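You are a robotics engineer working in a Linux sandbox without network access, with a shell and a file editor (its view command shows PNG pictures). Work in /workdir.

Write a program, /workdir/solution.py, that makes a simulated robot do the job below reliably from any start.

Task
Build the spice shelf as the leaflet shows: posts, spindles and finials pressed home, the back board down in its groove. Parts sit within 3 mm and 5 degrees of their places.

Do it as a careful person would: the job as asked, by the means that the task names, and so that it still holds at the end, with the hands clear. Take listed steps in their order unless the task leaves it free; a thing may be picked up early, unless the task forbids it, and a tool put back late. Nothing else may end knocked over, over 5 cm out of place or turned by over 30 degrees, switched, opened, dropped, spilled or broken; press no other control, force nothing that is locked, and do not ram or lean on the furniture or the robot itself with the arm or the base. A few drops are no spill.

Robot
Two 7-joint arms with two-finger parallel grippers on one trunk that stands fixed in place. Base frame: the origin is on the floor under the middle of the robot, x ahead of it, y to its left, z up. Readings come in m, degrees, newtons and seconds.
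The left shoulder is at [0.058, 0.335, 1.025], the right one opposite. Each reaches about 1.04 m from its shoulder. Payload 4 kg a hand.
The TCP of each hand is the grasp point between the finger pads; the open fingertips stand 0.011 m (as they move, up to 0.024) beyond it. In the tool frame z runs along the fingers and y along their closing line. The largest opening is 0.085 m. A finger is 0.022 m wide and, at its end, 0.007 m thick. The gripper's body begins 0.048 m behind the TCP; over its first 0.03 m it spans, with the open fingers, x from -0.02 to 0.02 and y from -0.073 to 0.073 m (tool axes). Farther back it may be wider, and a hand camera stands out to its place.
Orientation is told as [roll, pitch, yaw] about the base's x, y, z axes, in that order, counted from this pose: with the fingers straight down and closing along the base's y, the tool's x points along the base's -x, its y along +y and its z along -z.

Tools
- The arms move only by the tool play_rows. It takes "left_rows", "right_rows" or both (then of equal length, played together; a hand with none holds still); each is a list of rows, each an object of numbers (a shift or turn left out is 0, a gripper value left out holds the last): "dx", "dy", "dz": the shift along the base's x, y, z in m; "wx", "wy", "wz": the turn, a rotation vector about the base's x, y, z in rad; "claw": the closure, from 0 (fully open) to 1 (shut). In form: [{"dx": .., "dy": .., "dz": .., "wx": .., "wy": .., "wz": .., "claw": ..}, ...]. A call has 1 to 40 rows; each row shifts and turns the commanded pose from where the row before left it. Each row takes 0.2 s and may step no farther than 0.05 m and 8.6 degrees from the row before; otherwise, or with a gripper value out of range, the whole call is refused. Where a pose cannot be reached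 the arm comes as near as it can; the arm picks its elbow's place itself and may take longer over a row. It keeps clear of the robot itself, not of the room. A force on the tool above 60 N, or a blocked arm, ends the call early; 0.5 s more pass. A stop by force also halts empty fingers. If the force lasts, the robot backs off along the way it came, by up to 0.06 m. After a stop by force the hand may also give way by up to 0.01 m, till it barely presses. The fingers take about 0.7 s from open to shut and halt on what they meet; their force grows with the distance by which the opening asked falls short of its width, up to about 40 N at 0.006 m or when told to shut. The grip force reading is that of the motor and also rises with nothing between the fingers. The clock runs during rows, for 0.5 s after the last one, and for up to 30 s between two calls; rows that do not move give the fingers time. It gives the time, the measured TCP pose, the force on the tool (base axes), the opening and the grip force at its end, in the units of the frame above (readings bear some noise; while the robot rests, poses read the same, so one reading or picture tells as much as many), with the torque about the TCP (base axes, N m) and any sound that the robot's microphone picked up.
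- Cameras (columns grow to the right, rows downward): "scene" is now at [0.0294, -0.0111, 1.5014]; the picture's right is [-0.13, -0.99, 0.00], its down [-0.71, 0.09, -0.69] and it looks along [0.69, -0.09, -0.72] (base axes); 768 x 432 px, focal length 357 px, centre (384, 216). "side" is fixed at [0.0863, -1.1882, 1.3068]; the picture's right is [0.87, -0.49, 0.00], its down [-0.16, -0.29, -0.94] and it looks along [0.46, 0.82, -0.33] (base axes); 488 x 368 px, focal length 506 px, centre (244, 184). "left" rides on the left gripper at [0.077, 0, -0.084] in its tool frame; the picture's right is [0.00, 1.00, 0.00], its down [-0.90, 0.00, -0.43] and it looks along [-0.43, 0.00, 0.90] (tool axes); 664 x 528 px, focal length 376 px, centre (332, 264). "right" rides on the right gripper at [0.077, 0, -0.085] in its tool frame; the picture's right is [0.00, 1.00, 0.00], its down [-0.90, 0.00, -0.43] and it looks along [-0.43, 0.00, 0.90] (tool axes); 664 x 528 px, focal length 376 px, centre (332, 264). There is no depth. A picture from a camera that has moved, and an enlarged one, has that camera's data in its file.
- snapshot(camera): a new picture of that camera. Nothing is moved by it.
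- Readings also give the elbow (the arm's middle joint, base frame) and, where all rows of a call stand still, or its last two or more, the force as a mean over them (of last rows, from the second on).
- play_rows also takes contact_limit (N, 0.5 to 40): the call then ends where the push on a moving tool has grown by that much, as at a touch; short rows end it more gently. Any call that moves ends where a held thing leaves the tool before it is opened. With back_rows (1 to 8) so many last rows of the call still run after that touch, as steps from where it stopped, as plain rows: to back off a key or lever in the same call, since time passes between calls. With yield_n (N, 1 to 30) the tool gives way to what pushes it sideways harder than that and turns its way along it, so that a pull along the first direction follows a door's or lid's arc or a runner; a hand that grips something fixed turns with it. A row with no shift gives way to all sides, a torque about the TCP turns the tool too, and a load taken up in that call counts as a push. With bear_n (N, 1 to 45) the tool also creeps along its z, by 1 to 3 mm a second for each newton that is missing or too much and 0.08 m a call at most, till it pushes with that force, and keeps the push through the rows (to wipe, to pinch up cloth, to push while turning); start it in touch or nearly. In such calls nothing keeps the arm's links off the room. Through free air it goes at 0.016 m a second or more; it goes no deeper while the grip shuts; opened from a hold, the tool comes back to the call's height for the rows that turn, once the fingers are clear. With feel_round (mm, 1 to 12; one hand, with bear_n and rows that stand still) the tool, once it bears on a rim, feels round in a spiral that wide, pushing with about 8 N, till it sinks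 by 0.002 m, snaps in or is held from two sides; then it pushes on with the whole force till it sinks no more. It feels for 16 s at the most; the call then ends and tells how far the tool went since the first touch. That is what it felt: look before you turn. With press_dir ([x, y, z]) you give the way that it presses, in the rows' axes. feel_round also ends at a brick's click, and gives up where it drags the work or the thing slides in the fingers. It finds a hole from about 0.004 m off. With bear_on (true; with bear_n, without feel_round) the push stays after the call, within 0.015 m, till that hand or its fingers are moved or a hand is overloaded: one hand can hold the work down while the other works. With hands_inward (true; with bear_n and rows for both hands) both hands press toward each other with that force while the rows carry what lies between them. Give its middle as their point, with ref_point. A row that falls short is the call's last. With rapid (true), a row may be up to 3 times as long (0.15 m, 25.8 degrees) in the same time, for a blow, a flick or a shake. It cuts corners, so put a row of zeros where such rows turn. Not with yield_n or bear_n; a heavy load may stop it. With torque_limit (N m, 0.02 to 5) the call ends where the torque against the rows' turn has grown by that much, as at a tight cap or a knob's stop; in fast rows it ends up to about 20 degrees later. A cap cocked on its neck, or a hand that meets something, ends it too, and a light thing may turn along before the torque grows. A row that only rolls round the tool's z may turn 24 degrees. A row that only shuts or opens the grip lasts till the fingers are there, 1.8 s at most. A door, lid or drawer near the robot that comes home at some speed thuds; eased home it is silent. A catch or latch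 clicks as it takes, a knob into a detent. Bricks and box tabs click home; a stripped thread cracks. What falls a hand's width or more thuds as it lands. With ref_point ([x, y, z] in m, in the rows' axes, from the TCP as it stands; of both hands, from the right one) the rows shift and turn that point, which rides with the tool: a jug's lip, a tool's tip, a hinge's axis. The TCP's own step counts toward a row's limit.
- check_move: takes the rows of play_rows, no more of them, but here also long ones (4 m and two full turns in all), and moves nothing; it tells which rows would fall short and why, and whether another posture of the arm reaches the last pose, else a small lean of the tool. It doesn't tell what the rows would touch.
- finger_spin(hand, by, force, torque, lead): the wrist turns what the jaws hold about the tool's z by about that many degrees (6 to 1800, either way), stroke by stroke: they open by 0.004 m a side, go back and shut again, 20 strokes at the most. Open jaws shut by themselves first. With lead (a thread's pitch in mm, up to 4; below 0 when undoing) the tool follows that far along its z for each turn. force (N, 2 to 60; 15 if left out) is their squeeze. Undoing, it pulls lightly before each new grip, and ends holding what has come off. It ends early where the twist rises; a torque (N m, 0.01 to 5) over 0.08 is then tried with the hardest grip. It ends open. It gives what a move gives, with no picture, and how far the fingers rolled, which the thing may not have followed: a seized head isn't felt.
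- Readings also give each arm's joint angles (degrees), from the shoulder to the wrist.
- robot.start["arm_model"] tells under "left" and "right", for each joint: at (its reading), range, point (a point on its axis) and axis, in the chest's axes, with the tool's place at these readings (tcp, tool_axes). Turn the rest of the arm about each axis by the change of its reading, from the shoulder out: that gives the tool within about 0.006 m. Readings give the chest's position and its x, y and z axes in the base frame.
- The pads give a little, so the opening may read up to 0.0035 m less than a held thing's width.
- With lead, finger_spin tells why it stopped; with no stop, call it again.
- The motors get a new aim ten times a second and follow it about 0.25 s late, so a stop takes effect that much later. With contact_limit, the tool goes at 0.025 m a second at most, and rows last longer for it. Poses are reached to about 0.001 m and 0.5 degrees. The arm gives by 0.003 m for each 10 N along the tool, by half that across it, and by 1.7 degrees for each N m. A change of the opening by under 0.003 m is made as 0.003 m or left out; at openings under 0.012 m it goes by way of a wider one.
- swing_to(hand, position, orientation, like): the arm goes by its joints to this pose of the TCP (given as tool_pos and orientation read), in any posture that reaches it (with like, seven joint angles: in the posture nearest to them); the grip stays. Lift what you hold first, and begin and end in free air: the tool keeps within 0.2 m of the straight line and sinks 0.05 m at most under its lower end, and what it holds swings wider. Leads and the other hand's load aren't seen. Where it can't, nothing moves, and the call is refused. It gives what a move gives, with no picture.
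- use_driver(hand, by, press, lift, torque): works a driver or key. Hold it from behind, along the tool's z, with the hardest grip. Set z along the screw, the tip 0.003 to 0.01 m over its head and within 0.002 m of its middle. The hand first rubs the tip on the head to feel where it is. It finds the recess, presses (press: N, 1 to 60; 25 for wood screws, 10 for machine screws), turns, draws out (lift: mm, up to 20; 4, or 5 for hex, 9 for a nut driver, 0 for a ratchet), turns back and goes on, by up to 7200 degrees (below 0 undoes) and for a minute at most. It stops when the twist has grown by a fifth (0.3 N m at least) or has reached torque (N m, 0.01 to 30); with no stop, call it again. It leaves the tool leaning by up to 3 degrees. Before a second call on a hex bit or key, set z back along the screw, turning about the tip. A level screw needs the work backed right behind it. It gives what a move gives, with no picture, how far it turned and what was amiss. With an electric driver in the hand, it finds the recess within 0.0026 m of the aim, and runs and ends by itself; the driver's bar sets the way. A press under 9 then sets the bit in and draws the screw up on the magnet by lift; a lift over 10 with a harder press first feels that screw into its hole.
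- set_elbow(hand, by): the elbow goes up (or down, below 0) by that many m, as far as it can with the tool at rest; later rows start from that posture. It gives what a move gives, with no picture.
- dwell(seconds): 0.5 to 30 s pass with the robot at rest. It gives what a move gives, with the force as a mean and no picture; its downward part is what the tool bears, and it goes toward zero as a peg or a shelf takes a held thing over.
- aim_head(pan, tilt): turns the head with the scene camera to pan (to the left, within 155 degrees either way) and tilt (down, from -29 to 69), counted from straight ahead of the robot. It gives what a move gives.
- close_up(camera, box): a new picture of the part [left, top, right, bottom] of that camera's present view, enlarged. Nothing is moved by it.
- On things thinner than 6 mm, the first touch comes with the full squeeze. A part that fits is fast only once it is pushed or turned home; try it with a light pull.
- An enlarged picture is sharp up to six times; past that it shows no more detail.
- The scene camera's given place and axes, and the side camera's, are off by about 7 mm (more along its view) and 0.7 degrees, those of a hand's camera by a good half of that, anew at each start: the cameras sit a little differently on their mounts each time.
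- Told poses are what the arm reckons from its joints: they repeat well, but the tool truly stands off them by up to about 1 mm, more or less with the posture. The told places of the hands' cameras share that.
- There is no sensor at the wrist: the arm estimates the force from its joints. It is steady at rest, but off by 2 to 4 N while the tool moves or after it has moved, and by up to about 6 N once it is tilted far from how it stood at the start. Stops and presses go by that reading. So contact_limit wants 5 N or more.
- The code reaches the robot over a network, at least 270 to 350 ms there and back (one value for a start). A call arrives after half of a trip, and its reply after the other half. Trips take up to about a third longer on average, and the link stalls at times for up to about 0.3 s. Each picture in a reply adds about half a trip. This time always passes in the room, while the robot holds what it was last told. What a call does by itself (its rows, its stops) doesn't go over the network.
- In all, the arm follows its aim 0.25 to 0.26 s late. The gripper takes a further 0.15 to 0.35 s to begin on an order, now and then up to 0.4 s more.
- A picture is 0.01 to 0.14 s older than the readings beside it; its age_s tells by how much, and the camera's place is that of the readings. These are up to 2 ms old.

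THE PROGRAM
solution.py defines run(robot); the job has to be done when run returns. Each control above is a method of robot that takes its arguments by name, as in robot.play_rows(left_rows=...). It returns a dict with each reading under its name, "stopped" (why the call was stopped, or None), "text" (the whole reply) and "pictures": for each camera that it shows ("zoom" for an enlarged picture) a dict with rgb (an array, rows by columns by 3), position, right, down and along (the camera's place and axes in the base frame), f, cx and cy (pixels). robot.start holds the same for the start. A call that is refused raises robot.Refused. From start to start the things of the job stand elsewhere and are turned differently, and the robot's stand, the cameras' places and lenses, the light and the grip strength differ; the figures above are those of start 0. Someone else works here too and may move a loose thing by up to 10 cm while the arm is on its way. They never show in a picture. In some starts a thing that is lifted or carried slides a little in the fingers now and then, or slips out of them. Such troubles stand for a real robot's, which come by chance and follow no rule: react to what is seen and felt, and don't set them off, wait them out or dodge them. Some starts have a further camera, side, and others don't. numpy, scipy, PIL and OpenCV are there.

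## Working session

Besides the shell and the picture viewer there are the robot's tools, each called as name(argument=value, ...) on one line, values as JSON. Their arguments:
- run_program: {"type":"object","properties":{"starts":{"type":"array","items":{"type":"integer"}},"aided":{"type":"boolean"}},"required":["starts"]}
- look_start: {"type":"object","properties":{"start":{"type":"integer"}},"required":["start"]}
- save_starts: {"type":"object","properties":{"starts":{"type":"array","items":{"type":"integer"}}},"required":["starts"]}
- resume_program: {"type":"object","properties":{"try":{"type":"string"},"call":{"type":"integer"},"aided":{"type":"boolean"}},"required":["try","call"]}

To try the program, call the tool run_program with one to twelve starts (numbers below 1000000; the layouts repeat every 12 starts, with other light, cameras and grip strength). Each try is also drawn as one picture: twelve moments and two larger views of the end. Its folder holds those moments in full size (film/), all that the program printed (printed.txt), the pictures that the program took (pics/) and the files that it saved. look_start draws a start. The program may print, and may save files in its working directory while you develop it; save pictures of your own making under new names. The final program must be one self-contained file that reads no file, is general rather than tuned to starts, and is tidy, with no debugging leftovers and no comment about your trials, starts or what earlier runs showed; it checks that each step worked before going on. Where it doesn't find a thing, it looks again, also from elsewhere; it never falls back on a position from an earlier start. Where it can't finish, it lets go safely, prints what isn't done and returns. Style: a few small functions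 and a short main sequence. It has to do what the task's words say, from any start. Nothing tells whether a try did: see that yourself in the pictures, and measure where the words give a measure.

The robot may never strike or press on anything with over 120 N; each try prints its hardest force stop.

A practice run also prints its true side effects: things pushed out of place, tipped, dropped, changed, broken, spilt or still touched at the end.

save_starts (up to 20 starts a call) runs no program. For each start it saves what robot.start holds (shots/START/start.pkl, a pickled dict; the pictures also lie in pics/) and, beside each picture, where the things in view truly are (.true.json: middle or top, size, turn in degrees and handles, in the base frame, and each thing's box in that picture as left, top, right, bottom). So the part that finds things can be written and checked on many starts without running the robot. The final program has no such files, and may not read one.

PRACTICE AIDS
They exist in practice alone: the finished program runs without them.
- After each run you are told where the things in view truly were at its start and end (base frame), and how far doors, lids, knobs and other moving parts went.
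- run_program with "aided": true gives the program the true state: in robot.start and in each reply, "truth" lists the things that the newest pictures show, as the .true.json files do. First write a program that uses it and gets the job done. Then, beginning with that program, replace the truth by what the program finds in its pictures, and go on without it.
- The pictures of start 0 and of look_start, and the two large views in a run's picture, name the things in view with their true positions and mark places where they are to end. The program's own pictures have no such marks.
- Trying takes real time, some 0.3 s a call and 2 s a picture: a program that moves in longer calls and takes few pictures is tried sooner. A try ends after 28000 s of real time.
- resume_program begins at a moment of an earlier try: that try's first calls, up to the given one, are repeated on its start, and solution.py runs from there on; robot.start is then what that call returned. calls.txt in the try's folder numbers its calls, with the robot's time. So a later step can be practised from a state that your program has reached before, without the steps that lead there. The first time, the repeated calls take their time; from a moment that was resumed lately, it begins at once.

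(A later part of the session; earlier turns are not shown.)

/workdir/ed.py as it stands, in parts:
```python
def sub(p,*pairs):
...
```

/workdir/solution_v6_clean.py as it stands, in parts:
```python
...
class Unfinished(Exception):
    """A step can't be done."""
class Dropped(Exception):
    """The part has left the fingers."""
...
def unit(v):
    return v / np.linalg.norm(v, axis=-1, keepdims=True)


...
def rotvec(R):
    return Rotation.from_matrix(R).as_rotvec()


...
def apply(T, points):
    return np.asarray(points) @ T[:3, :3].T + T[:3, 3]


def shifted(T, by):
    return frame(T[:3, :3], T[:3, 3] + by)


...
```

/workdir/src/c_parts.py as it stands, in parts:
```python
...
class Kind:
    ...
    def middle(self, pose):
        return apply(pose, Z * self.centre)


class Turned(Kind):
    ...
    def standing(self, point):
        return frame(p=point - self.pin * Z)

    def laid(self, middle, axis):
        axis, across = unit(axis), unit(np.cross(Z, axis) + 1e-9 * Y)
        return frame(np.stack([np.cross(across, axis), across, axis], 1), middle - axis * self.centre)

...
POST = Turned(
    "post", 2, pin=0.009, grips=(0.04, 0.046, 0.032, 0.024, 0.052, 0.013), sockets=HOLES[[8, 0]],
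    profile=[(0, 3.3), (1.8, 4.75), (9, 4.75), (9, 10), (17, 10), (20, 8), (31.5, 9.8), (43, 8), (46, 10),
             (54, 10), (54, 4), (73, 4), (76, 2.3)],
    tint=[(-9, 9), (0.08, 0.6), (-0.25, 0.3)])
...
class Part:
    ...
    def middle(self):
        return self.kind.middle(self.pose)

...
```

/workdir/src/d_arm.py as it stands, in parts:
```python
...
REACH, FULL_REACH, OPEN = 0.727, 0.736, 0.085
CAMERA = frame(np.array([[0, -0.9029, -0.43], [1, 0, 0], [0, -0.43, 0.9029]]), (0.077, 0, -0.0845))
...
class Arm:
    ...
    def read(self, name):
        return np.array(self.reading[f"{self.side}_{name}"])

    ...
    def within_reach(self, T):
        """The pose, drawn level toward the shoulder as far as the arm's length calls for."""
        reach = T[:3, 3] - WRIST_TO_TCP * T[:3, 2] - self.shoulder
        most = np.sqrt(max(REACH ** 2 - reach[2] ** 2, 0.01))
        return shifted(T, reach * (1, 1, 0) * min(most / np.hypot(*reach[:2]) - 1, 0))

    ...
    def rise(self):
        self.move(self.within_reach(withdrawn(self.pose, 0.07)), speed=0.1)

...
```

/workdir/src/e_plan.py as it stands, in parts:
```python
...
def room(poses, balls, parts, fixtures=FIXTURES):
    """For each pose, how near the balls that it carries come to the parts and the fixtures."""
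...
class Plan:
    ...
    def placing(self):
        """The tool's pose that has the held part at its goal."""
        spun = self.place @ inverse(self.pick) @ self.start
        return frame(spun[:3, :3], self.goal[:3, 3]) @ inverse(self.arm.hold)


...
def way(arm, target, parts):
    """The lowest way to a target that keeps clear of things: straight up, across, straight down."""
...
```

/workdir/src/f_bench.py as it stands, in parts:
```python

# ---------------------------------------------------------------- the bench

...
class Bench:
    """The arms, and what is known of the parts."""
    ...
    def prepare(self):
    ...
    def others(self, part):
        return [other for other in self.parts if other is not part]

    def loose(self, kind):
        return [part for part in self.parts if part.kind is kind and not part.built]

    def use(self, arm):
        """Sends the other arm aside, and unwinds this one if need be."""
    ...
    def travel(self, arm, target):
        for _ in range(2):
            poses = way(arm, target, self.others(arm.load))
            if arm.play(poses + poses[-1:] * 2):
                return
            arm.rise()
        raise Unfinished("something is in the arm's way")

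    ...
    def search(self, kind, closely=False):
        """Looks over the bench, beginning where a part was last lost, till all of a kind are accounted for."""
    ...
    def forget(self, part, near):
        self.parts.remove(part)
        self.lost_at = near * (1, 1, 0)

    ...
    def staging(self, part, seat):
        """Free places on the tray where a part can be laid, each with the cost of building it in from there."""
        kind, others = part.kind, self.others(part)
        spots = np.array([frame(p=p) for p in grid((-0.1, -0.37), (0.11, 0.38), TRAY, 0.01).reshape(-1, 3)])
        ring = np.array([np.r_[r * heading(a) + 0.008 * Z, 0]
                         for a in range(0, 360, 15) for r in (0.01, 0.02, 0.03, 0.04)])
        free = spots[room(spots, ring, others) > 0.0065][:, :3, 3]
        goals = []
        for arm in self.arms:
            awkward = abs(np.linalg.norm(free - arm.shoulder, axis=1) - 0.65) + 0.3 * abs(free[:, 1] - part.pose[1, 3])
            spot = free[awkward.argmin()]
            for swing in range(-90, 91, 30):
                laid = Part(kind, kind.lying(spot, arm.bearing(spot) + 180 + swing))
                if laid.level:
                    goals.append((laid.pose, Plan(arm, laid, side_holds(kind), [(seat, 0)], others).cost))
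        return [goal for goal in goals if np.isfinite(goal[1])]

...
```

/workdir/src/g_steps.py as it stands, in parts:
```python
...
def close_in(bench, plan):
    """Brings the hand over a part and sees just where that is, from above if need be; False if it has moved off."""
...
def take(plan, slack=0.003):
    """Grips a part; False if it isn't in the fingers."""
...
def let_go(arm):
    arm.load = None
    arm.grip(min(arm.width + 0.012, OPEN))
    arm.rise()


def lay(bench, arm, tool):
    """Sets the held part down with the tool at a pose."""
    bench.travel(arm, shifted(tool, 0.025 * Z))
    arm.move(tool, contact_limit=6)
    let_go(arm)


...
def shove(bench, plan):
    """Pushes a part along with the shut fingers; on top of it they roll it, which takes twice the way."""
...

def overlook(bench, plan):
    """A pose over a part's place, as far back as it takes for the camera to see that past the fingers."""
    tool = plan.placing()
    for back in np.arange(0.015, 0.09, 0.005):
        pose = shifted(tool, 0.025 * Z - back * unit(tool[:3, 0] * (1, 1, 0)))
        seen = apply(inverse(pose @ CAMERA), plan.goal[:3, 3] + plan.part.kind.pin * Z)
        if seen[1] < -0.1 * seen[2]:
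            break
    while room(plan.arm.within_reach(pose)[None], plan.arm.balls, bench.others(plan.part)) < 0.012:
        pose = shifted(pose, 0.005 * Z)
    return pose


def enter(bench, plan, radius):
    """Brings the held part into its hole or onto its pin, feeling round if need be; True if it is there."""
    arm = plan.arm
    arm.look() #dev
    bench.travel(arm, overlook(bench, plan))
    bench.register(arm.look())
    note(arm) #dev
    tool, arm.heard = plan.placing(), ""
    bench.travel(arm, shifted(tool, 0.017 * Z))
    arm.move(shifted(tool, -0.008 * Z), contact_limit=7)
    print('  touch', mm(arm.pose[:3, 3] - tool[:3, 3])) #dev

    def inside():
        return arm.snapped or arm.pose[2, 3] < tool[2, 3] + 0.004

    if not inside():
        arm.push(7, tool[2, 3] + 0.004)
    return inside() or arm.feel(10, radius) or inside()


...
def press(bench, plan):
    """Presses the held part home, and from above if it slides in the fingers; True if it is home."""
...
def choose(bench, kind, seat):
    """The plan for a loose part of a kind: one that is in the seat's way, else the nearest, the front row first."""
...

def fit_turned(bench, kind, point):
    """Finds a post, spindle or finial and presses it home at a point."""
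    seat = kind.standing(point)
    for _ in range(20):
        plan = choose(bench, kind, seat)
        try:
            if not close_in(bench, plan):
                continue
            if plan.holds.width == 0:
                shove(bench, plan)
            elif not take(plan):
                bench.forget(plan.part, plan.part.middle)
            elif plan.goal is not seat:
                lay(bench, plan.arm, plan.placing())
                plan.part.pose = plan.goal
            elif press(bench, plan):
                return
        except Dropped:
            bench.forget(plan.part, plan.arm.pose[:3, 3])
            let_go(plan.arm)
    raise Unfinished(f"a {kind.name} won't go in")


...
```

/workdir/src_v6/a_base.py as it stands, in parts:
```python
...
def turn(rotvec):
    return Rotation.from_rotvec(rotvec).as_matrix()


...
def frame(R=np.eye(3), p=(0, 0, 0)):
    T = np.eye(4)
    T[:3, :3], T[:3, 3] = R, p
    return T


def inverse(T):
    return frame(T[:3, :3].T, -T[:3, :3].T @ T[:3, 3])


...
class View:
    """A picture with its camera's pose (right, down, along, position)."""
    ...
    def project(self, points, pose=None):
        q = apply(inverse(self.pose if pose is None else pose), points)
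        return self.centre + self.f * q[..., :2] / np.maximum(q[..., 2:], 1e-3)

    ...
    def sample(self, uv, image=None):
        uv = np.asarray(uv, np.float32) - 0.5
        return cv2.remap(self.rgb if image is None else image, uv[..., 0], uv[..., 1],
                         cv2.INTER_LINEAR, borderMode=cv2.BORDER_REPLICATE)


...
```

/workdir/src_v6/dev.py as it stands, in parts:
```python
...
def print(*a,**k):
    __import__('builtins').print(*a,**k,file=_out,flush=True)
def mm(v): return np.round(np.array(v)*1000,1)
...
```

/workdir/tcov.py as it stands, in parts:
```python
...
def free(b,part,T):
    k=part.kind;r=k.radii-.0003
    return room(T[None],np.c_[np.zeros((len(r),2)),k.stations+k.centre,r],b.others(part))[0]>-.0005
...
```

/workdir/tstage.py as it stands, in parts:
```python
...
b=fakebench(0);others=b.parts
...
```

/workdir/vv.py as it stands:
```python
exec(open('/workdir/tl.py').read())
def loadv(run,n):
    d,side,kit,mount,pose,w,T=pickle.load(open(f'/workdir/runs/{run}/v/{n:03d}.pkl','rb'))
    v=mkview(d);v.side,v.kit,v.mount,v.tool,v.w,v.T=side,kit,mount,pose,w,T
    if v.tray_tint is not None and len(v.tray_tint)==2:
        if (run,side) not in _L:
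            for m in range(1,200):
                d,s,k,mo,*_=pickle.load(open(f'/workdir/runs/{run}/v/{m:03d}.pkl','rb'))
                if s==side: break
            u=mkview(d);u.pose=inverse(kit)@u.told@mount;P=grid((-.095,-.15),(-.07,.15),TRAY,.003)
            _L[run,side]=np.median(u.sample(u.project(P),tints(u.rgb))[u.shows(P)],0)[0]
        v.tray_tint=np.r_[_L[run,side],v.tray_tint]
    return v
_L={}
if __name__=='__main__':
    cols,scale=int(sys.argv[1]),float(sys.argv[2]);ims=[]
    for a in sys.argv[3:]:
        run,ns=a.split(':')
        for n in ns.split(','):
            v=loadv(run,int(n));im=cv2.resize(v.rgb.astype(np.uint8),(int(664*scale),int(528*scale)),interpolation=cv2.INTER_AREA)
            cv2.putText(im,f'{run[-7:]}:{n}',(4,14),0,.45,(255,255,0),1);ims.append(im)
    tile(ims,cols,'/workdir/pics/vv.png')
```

View /workdir/runs/026_start709/film.png

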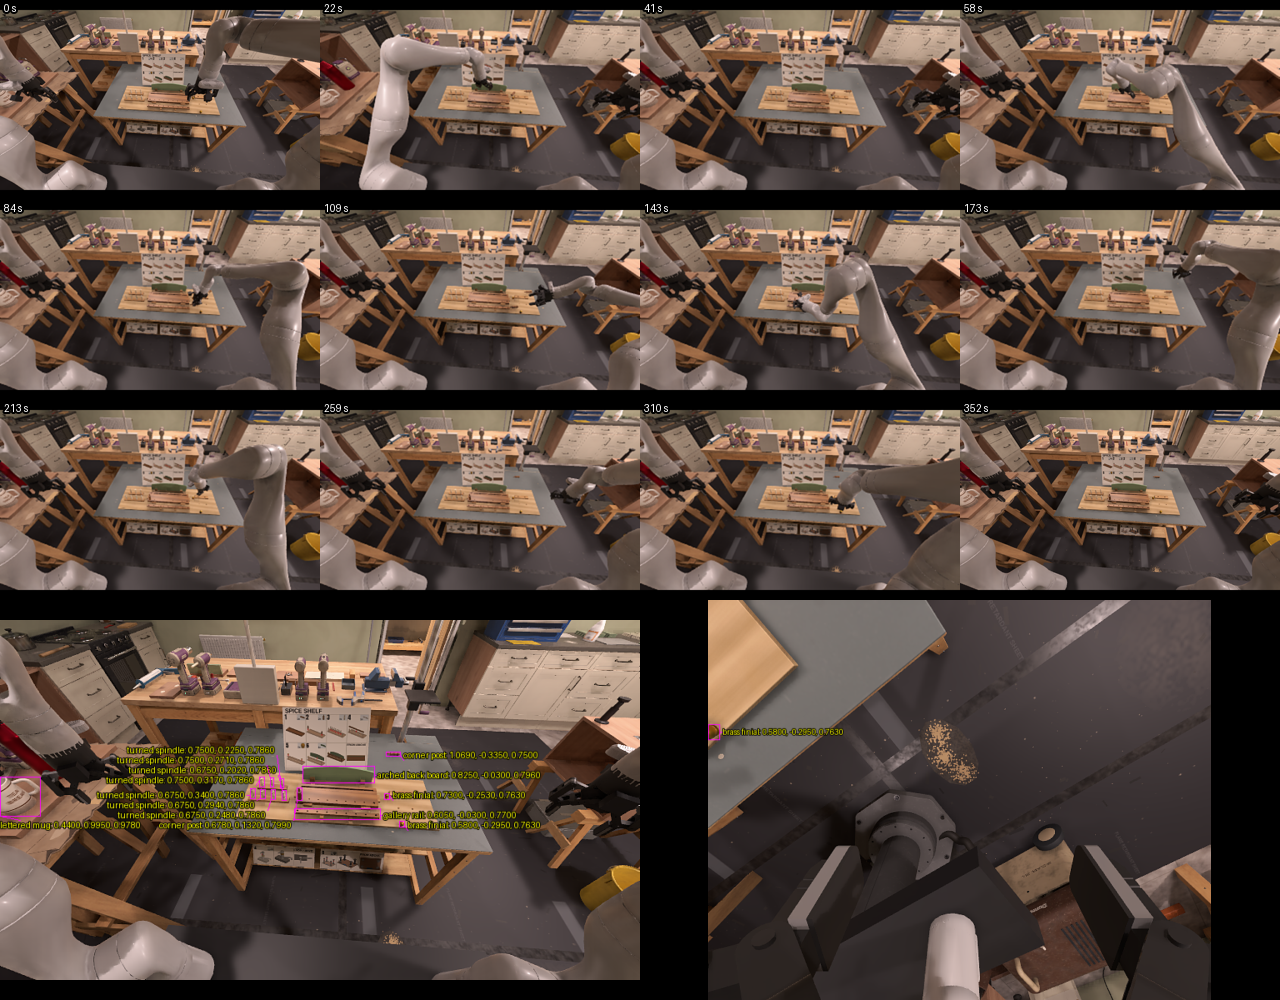

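```bash
cd /workdir; cat > tposts.py <<'E'
import glob,re,pickle,numpy as np,sys
kind=sys.argv[1]
for d in sorted(glob.glob('runs/0[12]*')):
    try: L=open(d+'/log.txt').read().split('\n')
    except: continue
    cur=None;pick=None
    for i,l in enumerate(L):
        if l.startswith('PLAN'): cur=l.split()[1];pick=re.search(r'part \[([^]]*)\]',l);pick=pick and pick.group(1)
        if ('play DROPPED' in l) and cur==kind:
            p=re.search(r' p \[([^]]*)\]',l).group(1);real='left the tool' in l and 'INJECT' not in ' '.join(L[i-2:i])
            vs=[int(m.group(1)) for x in L[i:] if (m:=re.match(r'\s+view (\d+)',x))][:14]
            pos={}
            for n in vs:
                dd,side,kit,mount,pose,w,T=pickle.load(open(d+'/v/%03d.pkl'%n,'rb'))[:7]
                for t in T:
                    if kind in t['name']:
                        c=np.linalg.inv(kit)@np.r_[t['centre'],1]
                        if not any(np.linalg.norm(c[:3]-q)<.02 for q in pos.values()) and not (abs(c[0]+.038)<.003 and t['tilt']<2): pos[len(pos)]=c[:3]
                if len(pos)>=1 and n>vs[0]+1 and kind!='post': break
            print(d[5:],'REAL' if real else 'inj','from',' '.join(pick.split()) if pick else '','| at',np.array(p.split(),float).round(),'->',[tuple((q*1000).round().astype(int).tolist()) for q in pos.values()][:3])
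E
python3 tposts.py post
```

```text
015_start0 inj from 59. -231. -8. | at [-38. 162.  88.] -> [(102, -357, -8), (48, -351, 3), (-68, -142, 30)]
015_start0 inj from 99. -353. -8. | at [  37. -349.   51.] -> [(48, -351, 3), (-68, -142, 30), (74, -638, 4)]
015_start11 inj from 50. -385. -8. | at [ -69. -362.   36.] -> [(80, -192, -9), (-69, -366, -9), (5, -351, -10)]
015_start11 inj from 82. -186. -8. | at [ -46. -335.   50.] -> [(5, -351, -10), (-82, -367, -9)]
015_start3 inj from 53. -230. -8. | at [ -40. -272.   51.] -> [(-35, -260, -8), (74, -361, -8), (-12, -360, -8)]
015_start3 inj from 70. -362. -8. | at [ -48. -361.   42.] -> [(-35, -260, -8), (-12, -360, -8)]
015_start7 inj from 78. -393. -8. | at [-30. 128.  68.] -> [(94, -242, -7), (-43, 90, 11), (-37, 37, 11)]
016_start123 inj from -91. -300. -8. | at [ -99. -164.   63.] -> [(-93, -179, -7), (75, -360, -7), (-81, -34, -7)]
016_start123 inj from -92. -174. -8. | at [-60.  20.  75.] -> [(-81, -34, -7), (75, -359, -7), (-69, -364, -8)]
016_start123 inj from -70. -370. -8. | at [-52. 151.  64.] -> [(-80, -33, -7), (-85, 170, -7), (-101, 194, -6)]
016_start126 inj from -80. -300. -8. | at [-118.   92.   58.] -> [(-72, 135, 31), (37, -415, -7)]
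016_start126 inj from -77. -370. -8. | at [-101.  -91.   70.] -> [(-72, 135, 31), (-102, -113, -7)]
016_start127 inj from 115. -316. -8. | at [ -85. -304.   27.] -> [(-67, -310, -8), (66, -391, -8), (-83, -125, 8)]
016_start127 inj from -62. -310. -8. | at [-62. -89.  68.] -> [(-83, -125, 8), (66, -391, -8), (100, 225, -8)]
016_start127 inj from -78. -126. 1. | at [100. 212.  50.] -> [(100, 225, -8), (66, -391, -8), (-72, 212, -8)]
016_start127 inj from 99. 220. -8. | at [-38. 162.  68.] -> [(-72, 212, -8), (66, -391, -8), (101, 216, -9)]
016_start127 inj from 100. 210. -8. | at [ 61. 209.  67.] -> [(68, 209, -8), (66, -391, -8), (100, 215, -9)]
016_start131 inj from -60. -372. -8. | at [ -92. -260.   70.] -> [(-93, -265, -8), (-66, -314, -8), (-118, -133, 59)]
016_start131 inj from -94. -270. -8. | at [ -73. -394.   49.] -> [(-66, -314, -8), (-92, -281, -8), (-118, -133, 59)]
016_start131 inj from -66. -320. -8. | at [ -86. -255.   71.] -> [(-92, -281, -8), (-118, -133, 59)]
020_start300 REAL from 94. -354. -8. | at [  76. -354.   41.] -> [(344, -307, -19), (-33, 162, 30)]
020_start305 REAL from -100. -300. -8. | at [-117. -296.   66.] -> [(-102, -301, -8), (-31, -149, 53)]
021_start408 REAL from -90. -340. -8. | at [ -89. -301.   70.] -> [(-76, -317, -8), (-111, -118, 59)]
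022_start500 inj from 126. -305. -8. | at [  19. -330.   41.] -> [(47, -322, 4), (81, -336, -8)]
022_start501 inj from 66. -315. -8. | at [ -41. -248.   31.] -> [(-29, -263, -8), (-118, -134, 60)]
022_start509 inj from 96. -266. -8. | at [ -92. -297.   28.] -> [(-79, -293, -7), (120, -312, -7), (-47, 171, 56)]
022_start509 inj from 128. -314. -8. | at [  19. -218.   67.] -> [(22, -216, -7), (5, -145, 11)]
022_start509 inj from 23. -220. -8. | at [  15. -213.   67.] -> [(23, -212, -8), (5, -145, 11)]
022_start509 inj from 27. -215. -8. | at [ -37. -168.   59.] -> [(5, -145, 11), (-122, -147, 60)]
023_start510 inj from 40. -373. -8. | at [ -65. -364.   26.] -> [(-59, -367, -8), (-122, -146, 61)]
023_start512 inj from 126. -305. -8. | at [ -74. -356.   34.] -> [(-88, -357, -8), (82, -334, -8), (-68, -167, -6)]
023_start512 inj from -88. -363. -8. | at [-104. -146.   71.] -> [(-68, -167, -6), (81, -334, -8), (-85, -265, -8)]
023_start513 inj from 66. -315. -8. | at [  38. -299.   31.] -> [(332, -272, -20)]
```

```bash
cd /workdir; cat exp12.py; cat /tmp/sum.py 2>/dev/null | head -30; grep -h -c INJECT runs/021_*/log.txt | tr '\n' ' '
```

```text
_rng=np.random.default_rng(None)
_N=[0];_ON=[True]
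_travel=Bench.travel
def _drop(self,arm,poses,k):
    path=[arm.base_aim]+[arm.kit@T for T in poses[:k]][:38]
    rows=[dict(zip(("dx","dy","dz","wx","wy","wz"),np.r_[b[:3,3]-a[:3,3],rotvec(b[:3,:3]@a[:3,:3].T)].tolist())) for a,b in zip(path,path[1:])]
    rows[max(0,len(rows)-3)]['claw']=float(max(0,1-(arm.width+.02)/OPEN))
    part=arm.load
    arm.reading=arm.robot.play_rows(**{arm.side+'_rows':rows+[{},{}]});arm.base_aim=arm.base_pose
    at=arm.held[:3,3];print('\nINJECT',part.kind.name,mm(at).round(),k,len(poses))
    arm.load=None;arm.rise()
    views=[];others=self.others(part);keep=self.parts;self.parts=others
    def shot(p,d):
        for dd in (d,d+.04):
            if self.look_down(np.array(p,float),dd): views.append(_n[0]);return True
    if part.kind is RAIL:
        for p in [(-.08,0),(-.2,0),(.02,0),(-.12,.12),(-.12,-.12)]: shot(p+(0,),.28)
    elif part.kind is BOARD:
        for p in [(.05,0),(-.08,0),(.03,.14),(.03,-.14)]: shot(p+(0.03,),.3)
    else:
        shot(at*(1,1,0),.3)
        T=[apply(inverse(self.busy.kit),t['centre']) for t in self.busy.truth if part.kind.name in t['name']]
        far=lambda c:min([np.linalg.norm(c-p.middle) for p in others if p.kind is part.kind]+[1])
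        if T and far(c:=max(T,key=far))>.015:
            c=c*(1,1,0)+np.r_[_rng.normal(0,.008,2),0];b=self.busy.bearing(c)
            for o in (0*Z,.09*heading(b+105),.09*heading(b-105)): shot(c+o,.22)
    self.parts=keep
    pickle.dump((part.kind.name,views,[(p.kind.name,p.pose,p.built) for p in others],at),open('v/%03d.data'%_n[0],'wb'))
    print('DATA',part.kind.name,views)
    raise Dropped('practice')
def _travel2(self,arm,target):
    if arm.load and np.linalg.norm((target-arm.pose)[:3,3])>.04:
        poses=way(arm,target,self.others(arm.load));kind=arm.load.kind
        if not isinstance(kind,Turned):
            _drop(self,arm,poses,int(_rng.integers(3,len(poses)+3)))
        elif _N[0]<5 and np.linalg.norm((arm.picked-arm.pose)[:3,3])<.005 and _rng.random()<(.25 if kind is POST else .5):
            _N[0]+=1;_drop(self,arm,poses,int(_rng.integers(4,min(len(poses),18)+2)))
    _travel(self,arm,target)
Bench.travel=_travel2
def run(robot):
    bench=Bench(robot);bench.prepare()
    for name,step,*a in STEPS:
        if name=='the finials': continue
        try: step(bench,*a)
        except (Unfinished,Dropped,robot.Refused,AttributeError) as e:
            print('\nRESULT fail',name,e)
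            if bench.busy.load: let_go(bench.busy)
            if a:
                a[0].count-=bench.missing(a[0])
                bench.parts=[p for p in bench.parts if p.built or p.kind is not a[0] or p.pose[2,2]>.99 or a[0] is POST]
                a[0].count=min(a[0].count,sum(p.kind is a[0] for p in bench.parts))
    bench.use(None)
import sys,re,glob,pickle
exec(open('/workdir/vv.py').read().split("if __name__")[0])
P_=__import__('builtins').print
for d in sorted(glob.glob(f'/workdir/runs/{sys.argv[1]}_start*')):
    run=d.split('/')[-1];L=open(d+'/log.txt').read()
    out=[]
    for f in sorted(glob.glob(d+'/v/*.data')):
        name,views,others,at=pickle.load(open(f,'rb'))
        v=loadv(run,views[-1]) if views else None
        T=[(apply(inverse(v.kit),t['centre']),t) for t in v.T if name in t['name']] if v else []
        far=lambda c:min([np.linalg.norm(c[0]-KINDS[n].middle(p)) for n,p,b in others if n==name]+[1])
        s='?'
        if T and far(c:=max(T,key=far))>.015: s='%s t%d'%(mm(c[0]).round().astype(int),c[1]['tilt'])
        out.append('%s@%d %s->%s'%(name[0],views[0] if views else 0,mm(at).round().astype(int),s))
    P_(run[-3:],re.sub(r'\[ +','[',re.sub(r' +',' ','; '.join(out))),'| real drops',L.count('DROPPED'),'shoves',L.count('stroke'),'|',re.findall('RESULT fail the \S+ (.*)',L)[:2])
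7 6 5 6 7 7 7 7 7 6 7 7 
```

```bash
cd /workdir; python3 tposts.py finial | cut -c1-150; python3 - <<'E'
import glob,json,numpy as np
rows=[]
for d in sorted(glob.glob('shots/*')):
    T={}
    for f in glob.glob(d+'/pics/*.true.json'):
        j=json.load(open(f));j=j if isinstance(j,list) else j.get('things',j)
        for t in j: T.setdefault(t['name'],t)
    if d==sorted(glob.glob('shots/*'))[0]: print([ (k,v) for k,v in T.items() if 'leaflet' in k or 'table' in k or 'bench' in k])
    s=T.get('oak shelf board') or T.get('shelf kit board');l=T.get('spice shelf leaflet')
    if not(s and l): continue
    yaw=np.radians(s['turn']+90 if 'turn' in s else s['yaw']+90);R=np.array([[np.cos(yaw),np.sin(yaw)],[-np.sin(yaw),np.cos(yaw)]])
    c=R@(np.array(l['centre'][:2])-s['centre'][:2]);rows.append((int(d[6:]),*(c*1000).round(),round(l.get('turn',l.get('yaw'))-np.degrees(yaw)+90)))
for r in sorted(rows,key=lambda r:r[0]%12): print(r[0]%12,[int(x) for x in r],end=' | ')
E
```

```text
015_start0 inj from -204. -107. -20. | at [-152.   20.   66.] -> [(-16, -536, -7), (-149, 6, -8)]
015_start11 inj from -94. -212. -7. | at [ -96. -139.   62.] -> [(-117, -259, -8), (-97, -196, -8)]
015_start11 inj from -116. -258. -7. | at [-102. -236.   50.] -> [(-114, -258, -8), (-97, -196, -8)]
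015_start3 inj from -123. -236. -7. | at [-115. -130.   57.] -> [(-119, -202, -7), (-12, -269, -7)]
015_start3 inj from -12. -268. -7. | at [ -39. -218.   70.] -> [(-119, -202, -7), (-11, -268, -7)]
015_start7 inj from -83. -221. -7. | at [-69. 168. 110.] -> [(-66, 90, -7), (-68, -330, -6), (-72, -305, -6)]
015_start7 inj from -68. -330. -7. | at [ -67. -234.   70.] -> [(-66, 90, -7), (-72, -305, -6)]
020_start302 REAL from -70. -370. -8. | at [ -60. -308.   83.] -> [(-84, -304, -8)]
024_start601 REAL from -135. -265. -7. | at [-118.  -42.   72.] -> [(-188, -63, -20), (14, -223, -7), (-199, -106, -20)]
024_start601 REAL from -189. -63. -20. | at [-164.  -92.   23.] -> [(-199, -106, -20), (14, -221, -7), (-100, -200, -8)]
024_start601 REAL from -100. -200. -8. | at [-110. -128.   44.] -> [(-80, -147, -8), (14, -221, -7)]
024_start601 REAL from -68. -214. -8. | at [ -75. -212.   50.] -> [(-69, -215, -8), (14, -222, -7), (-99, -199, -8)]
024_start602 REAL from -102. -262. -7. | at [ -98. -174.   52.] -> [(-81, -361, -9), (-98, -190, -8)]
[]
5 [101, 296, -98, -7] | 7 [7, 286, -40, 7] | 
```

```bash
cd /workdir; ls shots | tr '\n' ' '; python3 - <<'E'
import glob,json,pickle,numpy as np,collections
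j=json.load(open('shots/7/pics/'+[f for f in __import__('os').listdir('shots/7/pics') if f.endswith('true.json')][0]))
print(type(j));
out=collections.defaultdict(set);names=collections.Counter()
for d in sorted(glob.glob('runs/02*')):
    for f in sorted(glob.glob(d+'/v/*.pkl')):
        dd,side,kit,mount,pose,w,T=pickle.load(open(f,'rb'))[:7]
        for t in T:
            names[t['name']]+=1
            if 'leaflet' in t['name']:
                c=np.linalg.inv(kit)@np.r_[t['centre'],1];out[int(d.split('start')[1])%12].add((round(c[0]*100),round(c[1]*100),round(t['yaw']+90-np.degrees(np.arctan2(kit[1,0],kit[0,0])))));last=t
print(dict(out),last,names)
E
```

```text
0 1 10 100 1000 1001 101 11 12 13 17 19 2 24 29 3 4 5 54321 6 7 8 9 999999 <class 'dict'>
{0: {(29, 1, -8), (29, 3, -8), (29, 2, -8), (28, 3, -8), (29, 2, -9), (30, 4, -8)}, 1: {(29, 7, 4), (28, 6, 4), (27, 6, 4), (28, 7, 4), (29, 6, 4)}, 2: {(28, -9, 0), (30, -9, -1), (28, -8, -1), (28, -10, -1), (31, -9, -1), (28, -8, 0), (28, -9, -1)}, 3: {(26, 0, -3), (29, 2, -3), (27, 0, -2), (27, 1, -3), (29, -1, -3), (27, 0, -3), (28, 0, -3), (27, -2, -3)}, 4: {(31, 1, 0), (31, 2, 0), (31, -1, 0), (29, 0, 0), (30, 0, 0)}, 5: {(31, -10, -7), (31, -9, -7), (29, -11, -7), (29, -10, -7), (30, -10, -7), (30, -9, -7), (30, -8, -7)}, 6: {(29, -3, 0), (32, -4, 0), (29, -4, 0), (29, -2, 0), (30, -2, 0), (29, -3, -1)}, 7: {(28, -4, 6), (29, -5, 7), (29, -4, 7), (30, -3, 7), (28, -4, 7)}, 8: {(27, -12, 2), (30, -10, 2), (27, -11, 2), (27, -10, 2), (27, -11, 1), (28, -10, 2), (28, -11, 2), (29, -9, 2)}, 9: {(29, 8, 5), (27, 6, 5), (29, 6, 5), (28, 7, 5), (28, 6, 5), (27, 8, 5)}, 10: {(28, 8, 3), (27, 8, 4), (29, 8, 4), (26, 9, 4), (27, 8, 3), (28, 8, 4)}, 11: {(28, -8, -4), (28, -9, -4), (29, -8, -4), (29, -9, -4), (30, -8, -4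)}} {'name': 'spice shelf leaflet', 'centre': [0.828, 0.658, 0.873], 'size': [0.42, 0.193, 0.265], 'yaw': -38.0, 'tilt': 0, 'foot_top_z': [0.74, 1.005]} Counter({'turned spindle': 26117, 'corner post': 7462, 'brass finial': 7462, 'gallery rail': 3731, 'arched back board': 3731, 'oak shelf board': 3647, 'shelf kit board': 3603, 'spice shelf leaflet': 2548, 'lettered mug': 569, 'water bottle': 94, 'leg socket': 82, 'laser bracket': 18, 'ribbed foot': 6, 'water bottle cap': 2, 'tall front trestle': 1})
```

```bash
cd /workdir
cat > tleaf.py <<'E'
import glob,pickle,numpy as np
exec(open('src/a_base.py').read());exec(open('src/b_kit.py').read())
TY={0:.02,1:.06,2:-.09,3:0,4:0,5:-.098,6:-.03,7:-.04,8:-.11,9:.07,10:.08,11:-.085}
KY={0:-.13,8:-.08,6:.02}
rows=[]
for d in sorted(glob.glob('shots/*'),key=lambda d:int(d[6:])%12):
    n=int(d[6:]);L=n%12;s=pickle.load(open(d+'/start.pkl','rb'))
    kit=frame(turn(np.pi/4*Z),(.598,.484,.77)) if L in(5,7) else frame(p=(.715,KY.get(L,-.03),.77))
    v=View(s['pictures']['scene'],lambda T:inverse(kit)@T)
    ys=np.arange(-.45,.45,.005)
    pts=np.array([[(.2+.4*z,y,z) for y in ys] for z in np.arange(-.02,.14,.004)])
    im=v.sample(v.project(pts))
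    light=np.percentile(np.log(im.min(-1)+6),80,axis=0)
    k=np.r_[-np.ones(8),np.ones(8),np.zeros(68),np.ones(8),-np.ones(8)]
    sc=np.convolve(light,k,'valid');y=ys[sc.argmax()+50]-.0025
    print(n,L,round(y*1000),round((y-TY[L])*1000),round(sc.max()/16,2),end=' | ')
    rows.append(cv2.resize(im[::-1],None,fx=2,fy=1.5))
cv2.imwrite('pics/leaf.png',np.hstack([np.vstack(rows[i::3]) for i in range(3)])[...,::-1])
E
python3 tleaf.py
```

```text
24 0 -102 -122 0.23 | 0 0 28 8 0.24 | 12 0 43 23 0.27 | 13 1 68 8 0.48 | 1 1 73 13 0.42 | 2 2 -72 18 0.37 | 3 3 -12 -12 0.34 | 999999 3 -52 -52 0.44 | 1000 4 -12 -12 0.31 | 100 4 143 143 0.36 | 4 4 8 8 0.15 | 5 5 -97 1 0.3 | 17 5 -87 11 0.14 | 29 5 -102 -4 0.19 | 1001 5 -142 -44 0.2 | 101 5 -92 6 0.39 | 6 6 -52 -22 0.36 | 19 7 -32 8 0.38 | 7 7 -47 -7 0.31 | 8 8 -112 -2 0.31 | 9 9 53 -17 0.45 | 54321 9 43 -27 0.23 | 10 10 88 8 0.49 | 11 11 3 88 0.2 | [ WARN:0@0.363] global loadsave.cpp:1063 imwrite_ Unsupported depth image for selected encoder is fallbacked to CV_8U.
```

View /workdir/pics/leaf.png

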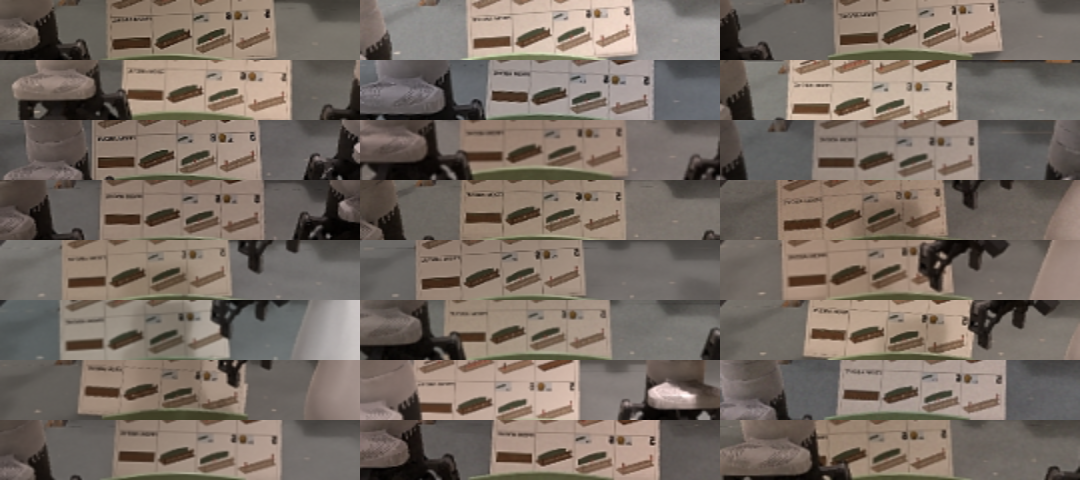

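```bash
cd /workdir; python3 - <<'E'
from ed import sub
sub('g_steps.py',
('def overlook(bench, plan):','def enter('),'''def cleared(bench, arm, pose):
    """A pose raised till the hand and its load have room there."""
    while room(arm.within_reach(pose)[None], arm.balls, bench.others(arm.load)) < 0.012:
        pose = shifted(pose, 0.005 * Z)
    return pose


def skirt_holder(bench, arm):
    """Carries a part from behind the posts' holder round its end: falling on its edge, it would roll off the tray."""
    x, y, _ = arm.load.middle
    if x > 0.035 and y < -0.23:
        bench.travel(arm, cleared(bench, arm, shifted(arm.pose, (np.clip(x, 0.08, 0.1) - x, -0.21 - y, 0))))


def overlook(bench, plan):
    """A pose over a part's place, as far back as it takes for the camera to see that past the fingers."""
    tool = plan.placing()
    for back in np.arange(0.015, 0.09, 0.005):
        pose = shifted(tool, 0.025 * Z - back * unit(tool[:3, 0] * (1, 1, 0)))
        seen = apply(inverse(pose @ CAMERA), plan.goal[:3, 3] + plan.part.kind.pin * Z)
        if seen[1] < -0.1 * seen[2]:
            break
    return cleared(bench, plan.arm, pose)


''',
('def fit_turned(','# -------'),'''def advance(bench, plan, seat):
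    """Shoves a part, lays it elsewhere or builds it in, as the plan has it; True if it is then home."""
    if plan.holds.width == 0:
        shove(bench, plan)
    elif not take(plan):
        bench.forget(plan.part, plan.part.middle)
    else:
        skirt_holder(bench, plan.arm)
        if plan.goal is seat:
            return press(bench, plan)
        lay(bench, plan.arm, plan.placing())
        plan.part.pose = plan.goal
    return False


def fit_turned(bench, kind, point):
    """Finds a post, spindle or finial and presses it home at a point."""
    seat = kind.standing(point)
    for _ in range(20):
        plan = choose(bench, kind, seat)
        try:
            if close_in(bench, plan) and advance(bench, plan, seat):
                return
        except Dropped:
            bench.forget(plan.part, plan.arm.pose[:3, 3])
            let_go(plan.arm)
    raise Unfinished(f"a {kind.name} won't go in")


''')
sub('f_bench.py','''            awkward = abs(np.linalg.norm(free - arm.shoulder, axis=1) - 0.65) + 0.3 * abs(free[:, 1] - part.pose[1, 3])
            spot = free[awkward.argmin()]
''','''            detour = abs(free[:, 1] - max(part.middle[1], -0.22))
            spot = free[(abs(np.linalg.norm(free - arm.shoulder, axis=1) - 0.65) + 0.3 * detour).argmin()]
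''')
E
cat > exp14.py <<'E'

# practice only: each post is let go once, somewhere on its first 0.3 m
_rng=np.random.default_rng(None)
_travel=Bench.travel
_left=[None];_done=set()
def _travel2(self,arm,target):
    if arm.load and arm.load.kind is POST:
        poses=way(arm,target,self.others(arm.load))
        if _left[0] is None and arm.load.middle[0]>.02: _left[0]=int(_rng.integers(6,30))
        print('  leg',len(poses),'top',mm(max(p[2,3] for p in poses)-arm.picked[2,3]),'to',mm(POST.middle(target@arm.hold)).round())
        if _left[0] is not None:
            if _left[0]<=len(poses):
                k=max(_left[0],3);_left[0]=None
                path=[arm.base_aim]+[arm.kit@T for T in poses[:k]][:38]
                rows=[dict(zip(("dx","dy","dz","wx","wy","wz"),np.r_[b[:3,3]-a[:3,3],rotvec(b[:3,:3]@a[:3,:3].T)].tolist())) for a,b in zip(path,path[1:])]
                rows[max(0,len(rows)-3)]['claw']=float(max(0,1-(arm.width+.02)/OPEN))
                at=POST.middle(poses[k-1]@arm.hold);ax=(poses[k-1]@arm.hold)[:3,2]
                arm.reading=arm.robot.play_rows(**{arm.side+'_rows':rows+[{},{}]});arm.base_aim=arm.base_pose
                print('INJECT',mm(arm.load.middle).round(),'at',mm(at).round(),ax.round(1),k)
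                arm.load=None
                raise Dropped('practice')
            _left[0]-=len(poses)
    _travel(self,arm,target)
Bench.travel=_travel2
def run(robot):
    bench=Bench(robot);bench.prepare()
    todo=sorted(bench.loose(POST),key=lambda p:-p.middle[1])
    for i,part in enumerate(todo):
        seat=POST.standing(POST.sockets[i]);_left[0]=None
        try:
            for _ in range(3):
                if part not in bench.parts: bench.parts.append(part)
                plan=bench.plan(part,seat)
                if close_in(bench,plan): advance(bench,plan,seat);break
        except Dropped:
            plan.arm.rise();bench.use(None)
            T=[apply(inverse(plan.arm.kit),t['centre']) for t in robot.snapshot(camera='scene')['truth'] if 'post' in t['name']]
            o=todo[1-i];c=max(T,key=lambda c:np.linalg.norm(c-o.middle));part.pose=POST.laid(c,Y)
            print('ENDED',mm(c).round())
    bench.use(None)
E
./build.sh exp14.py
```

```text
(no output)
```

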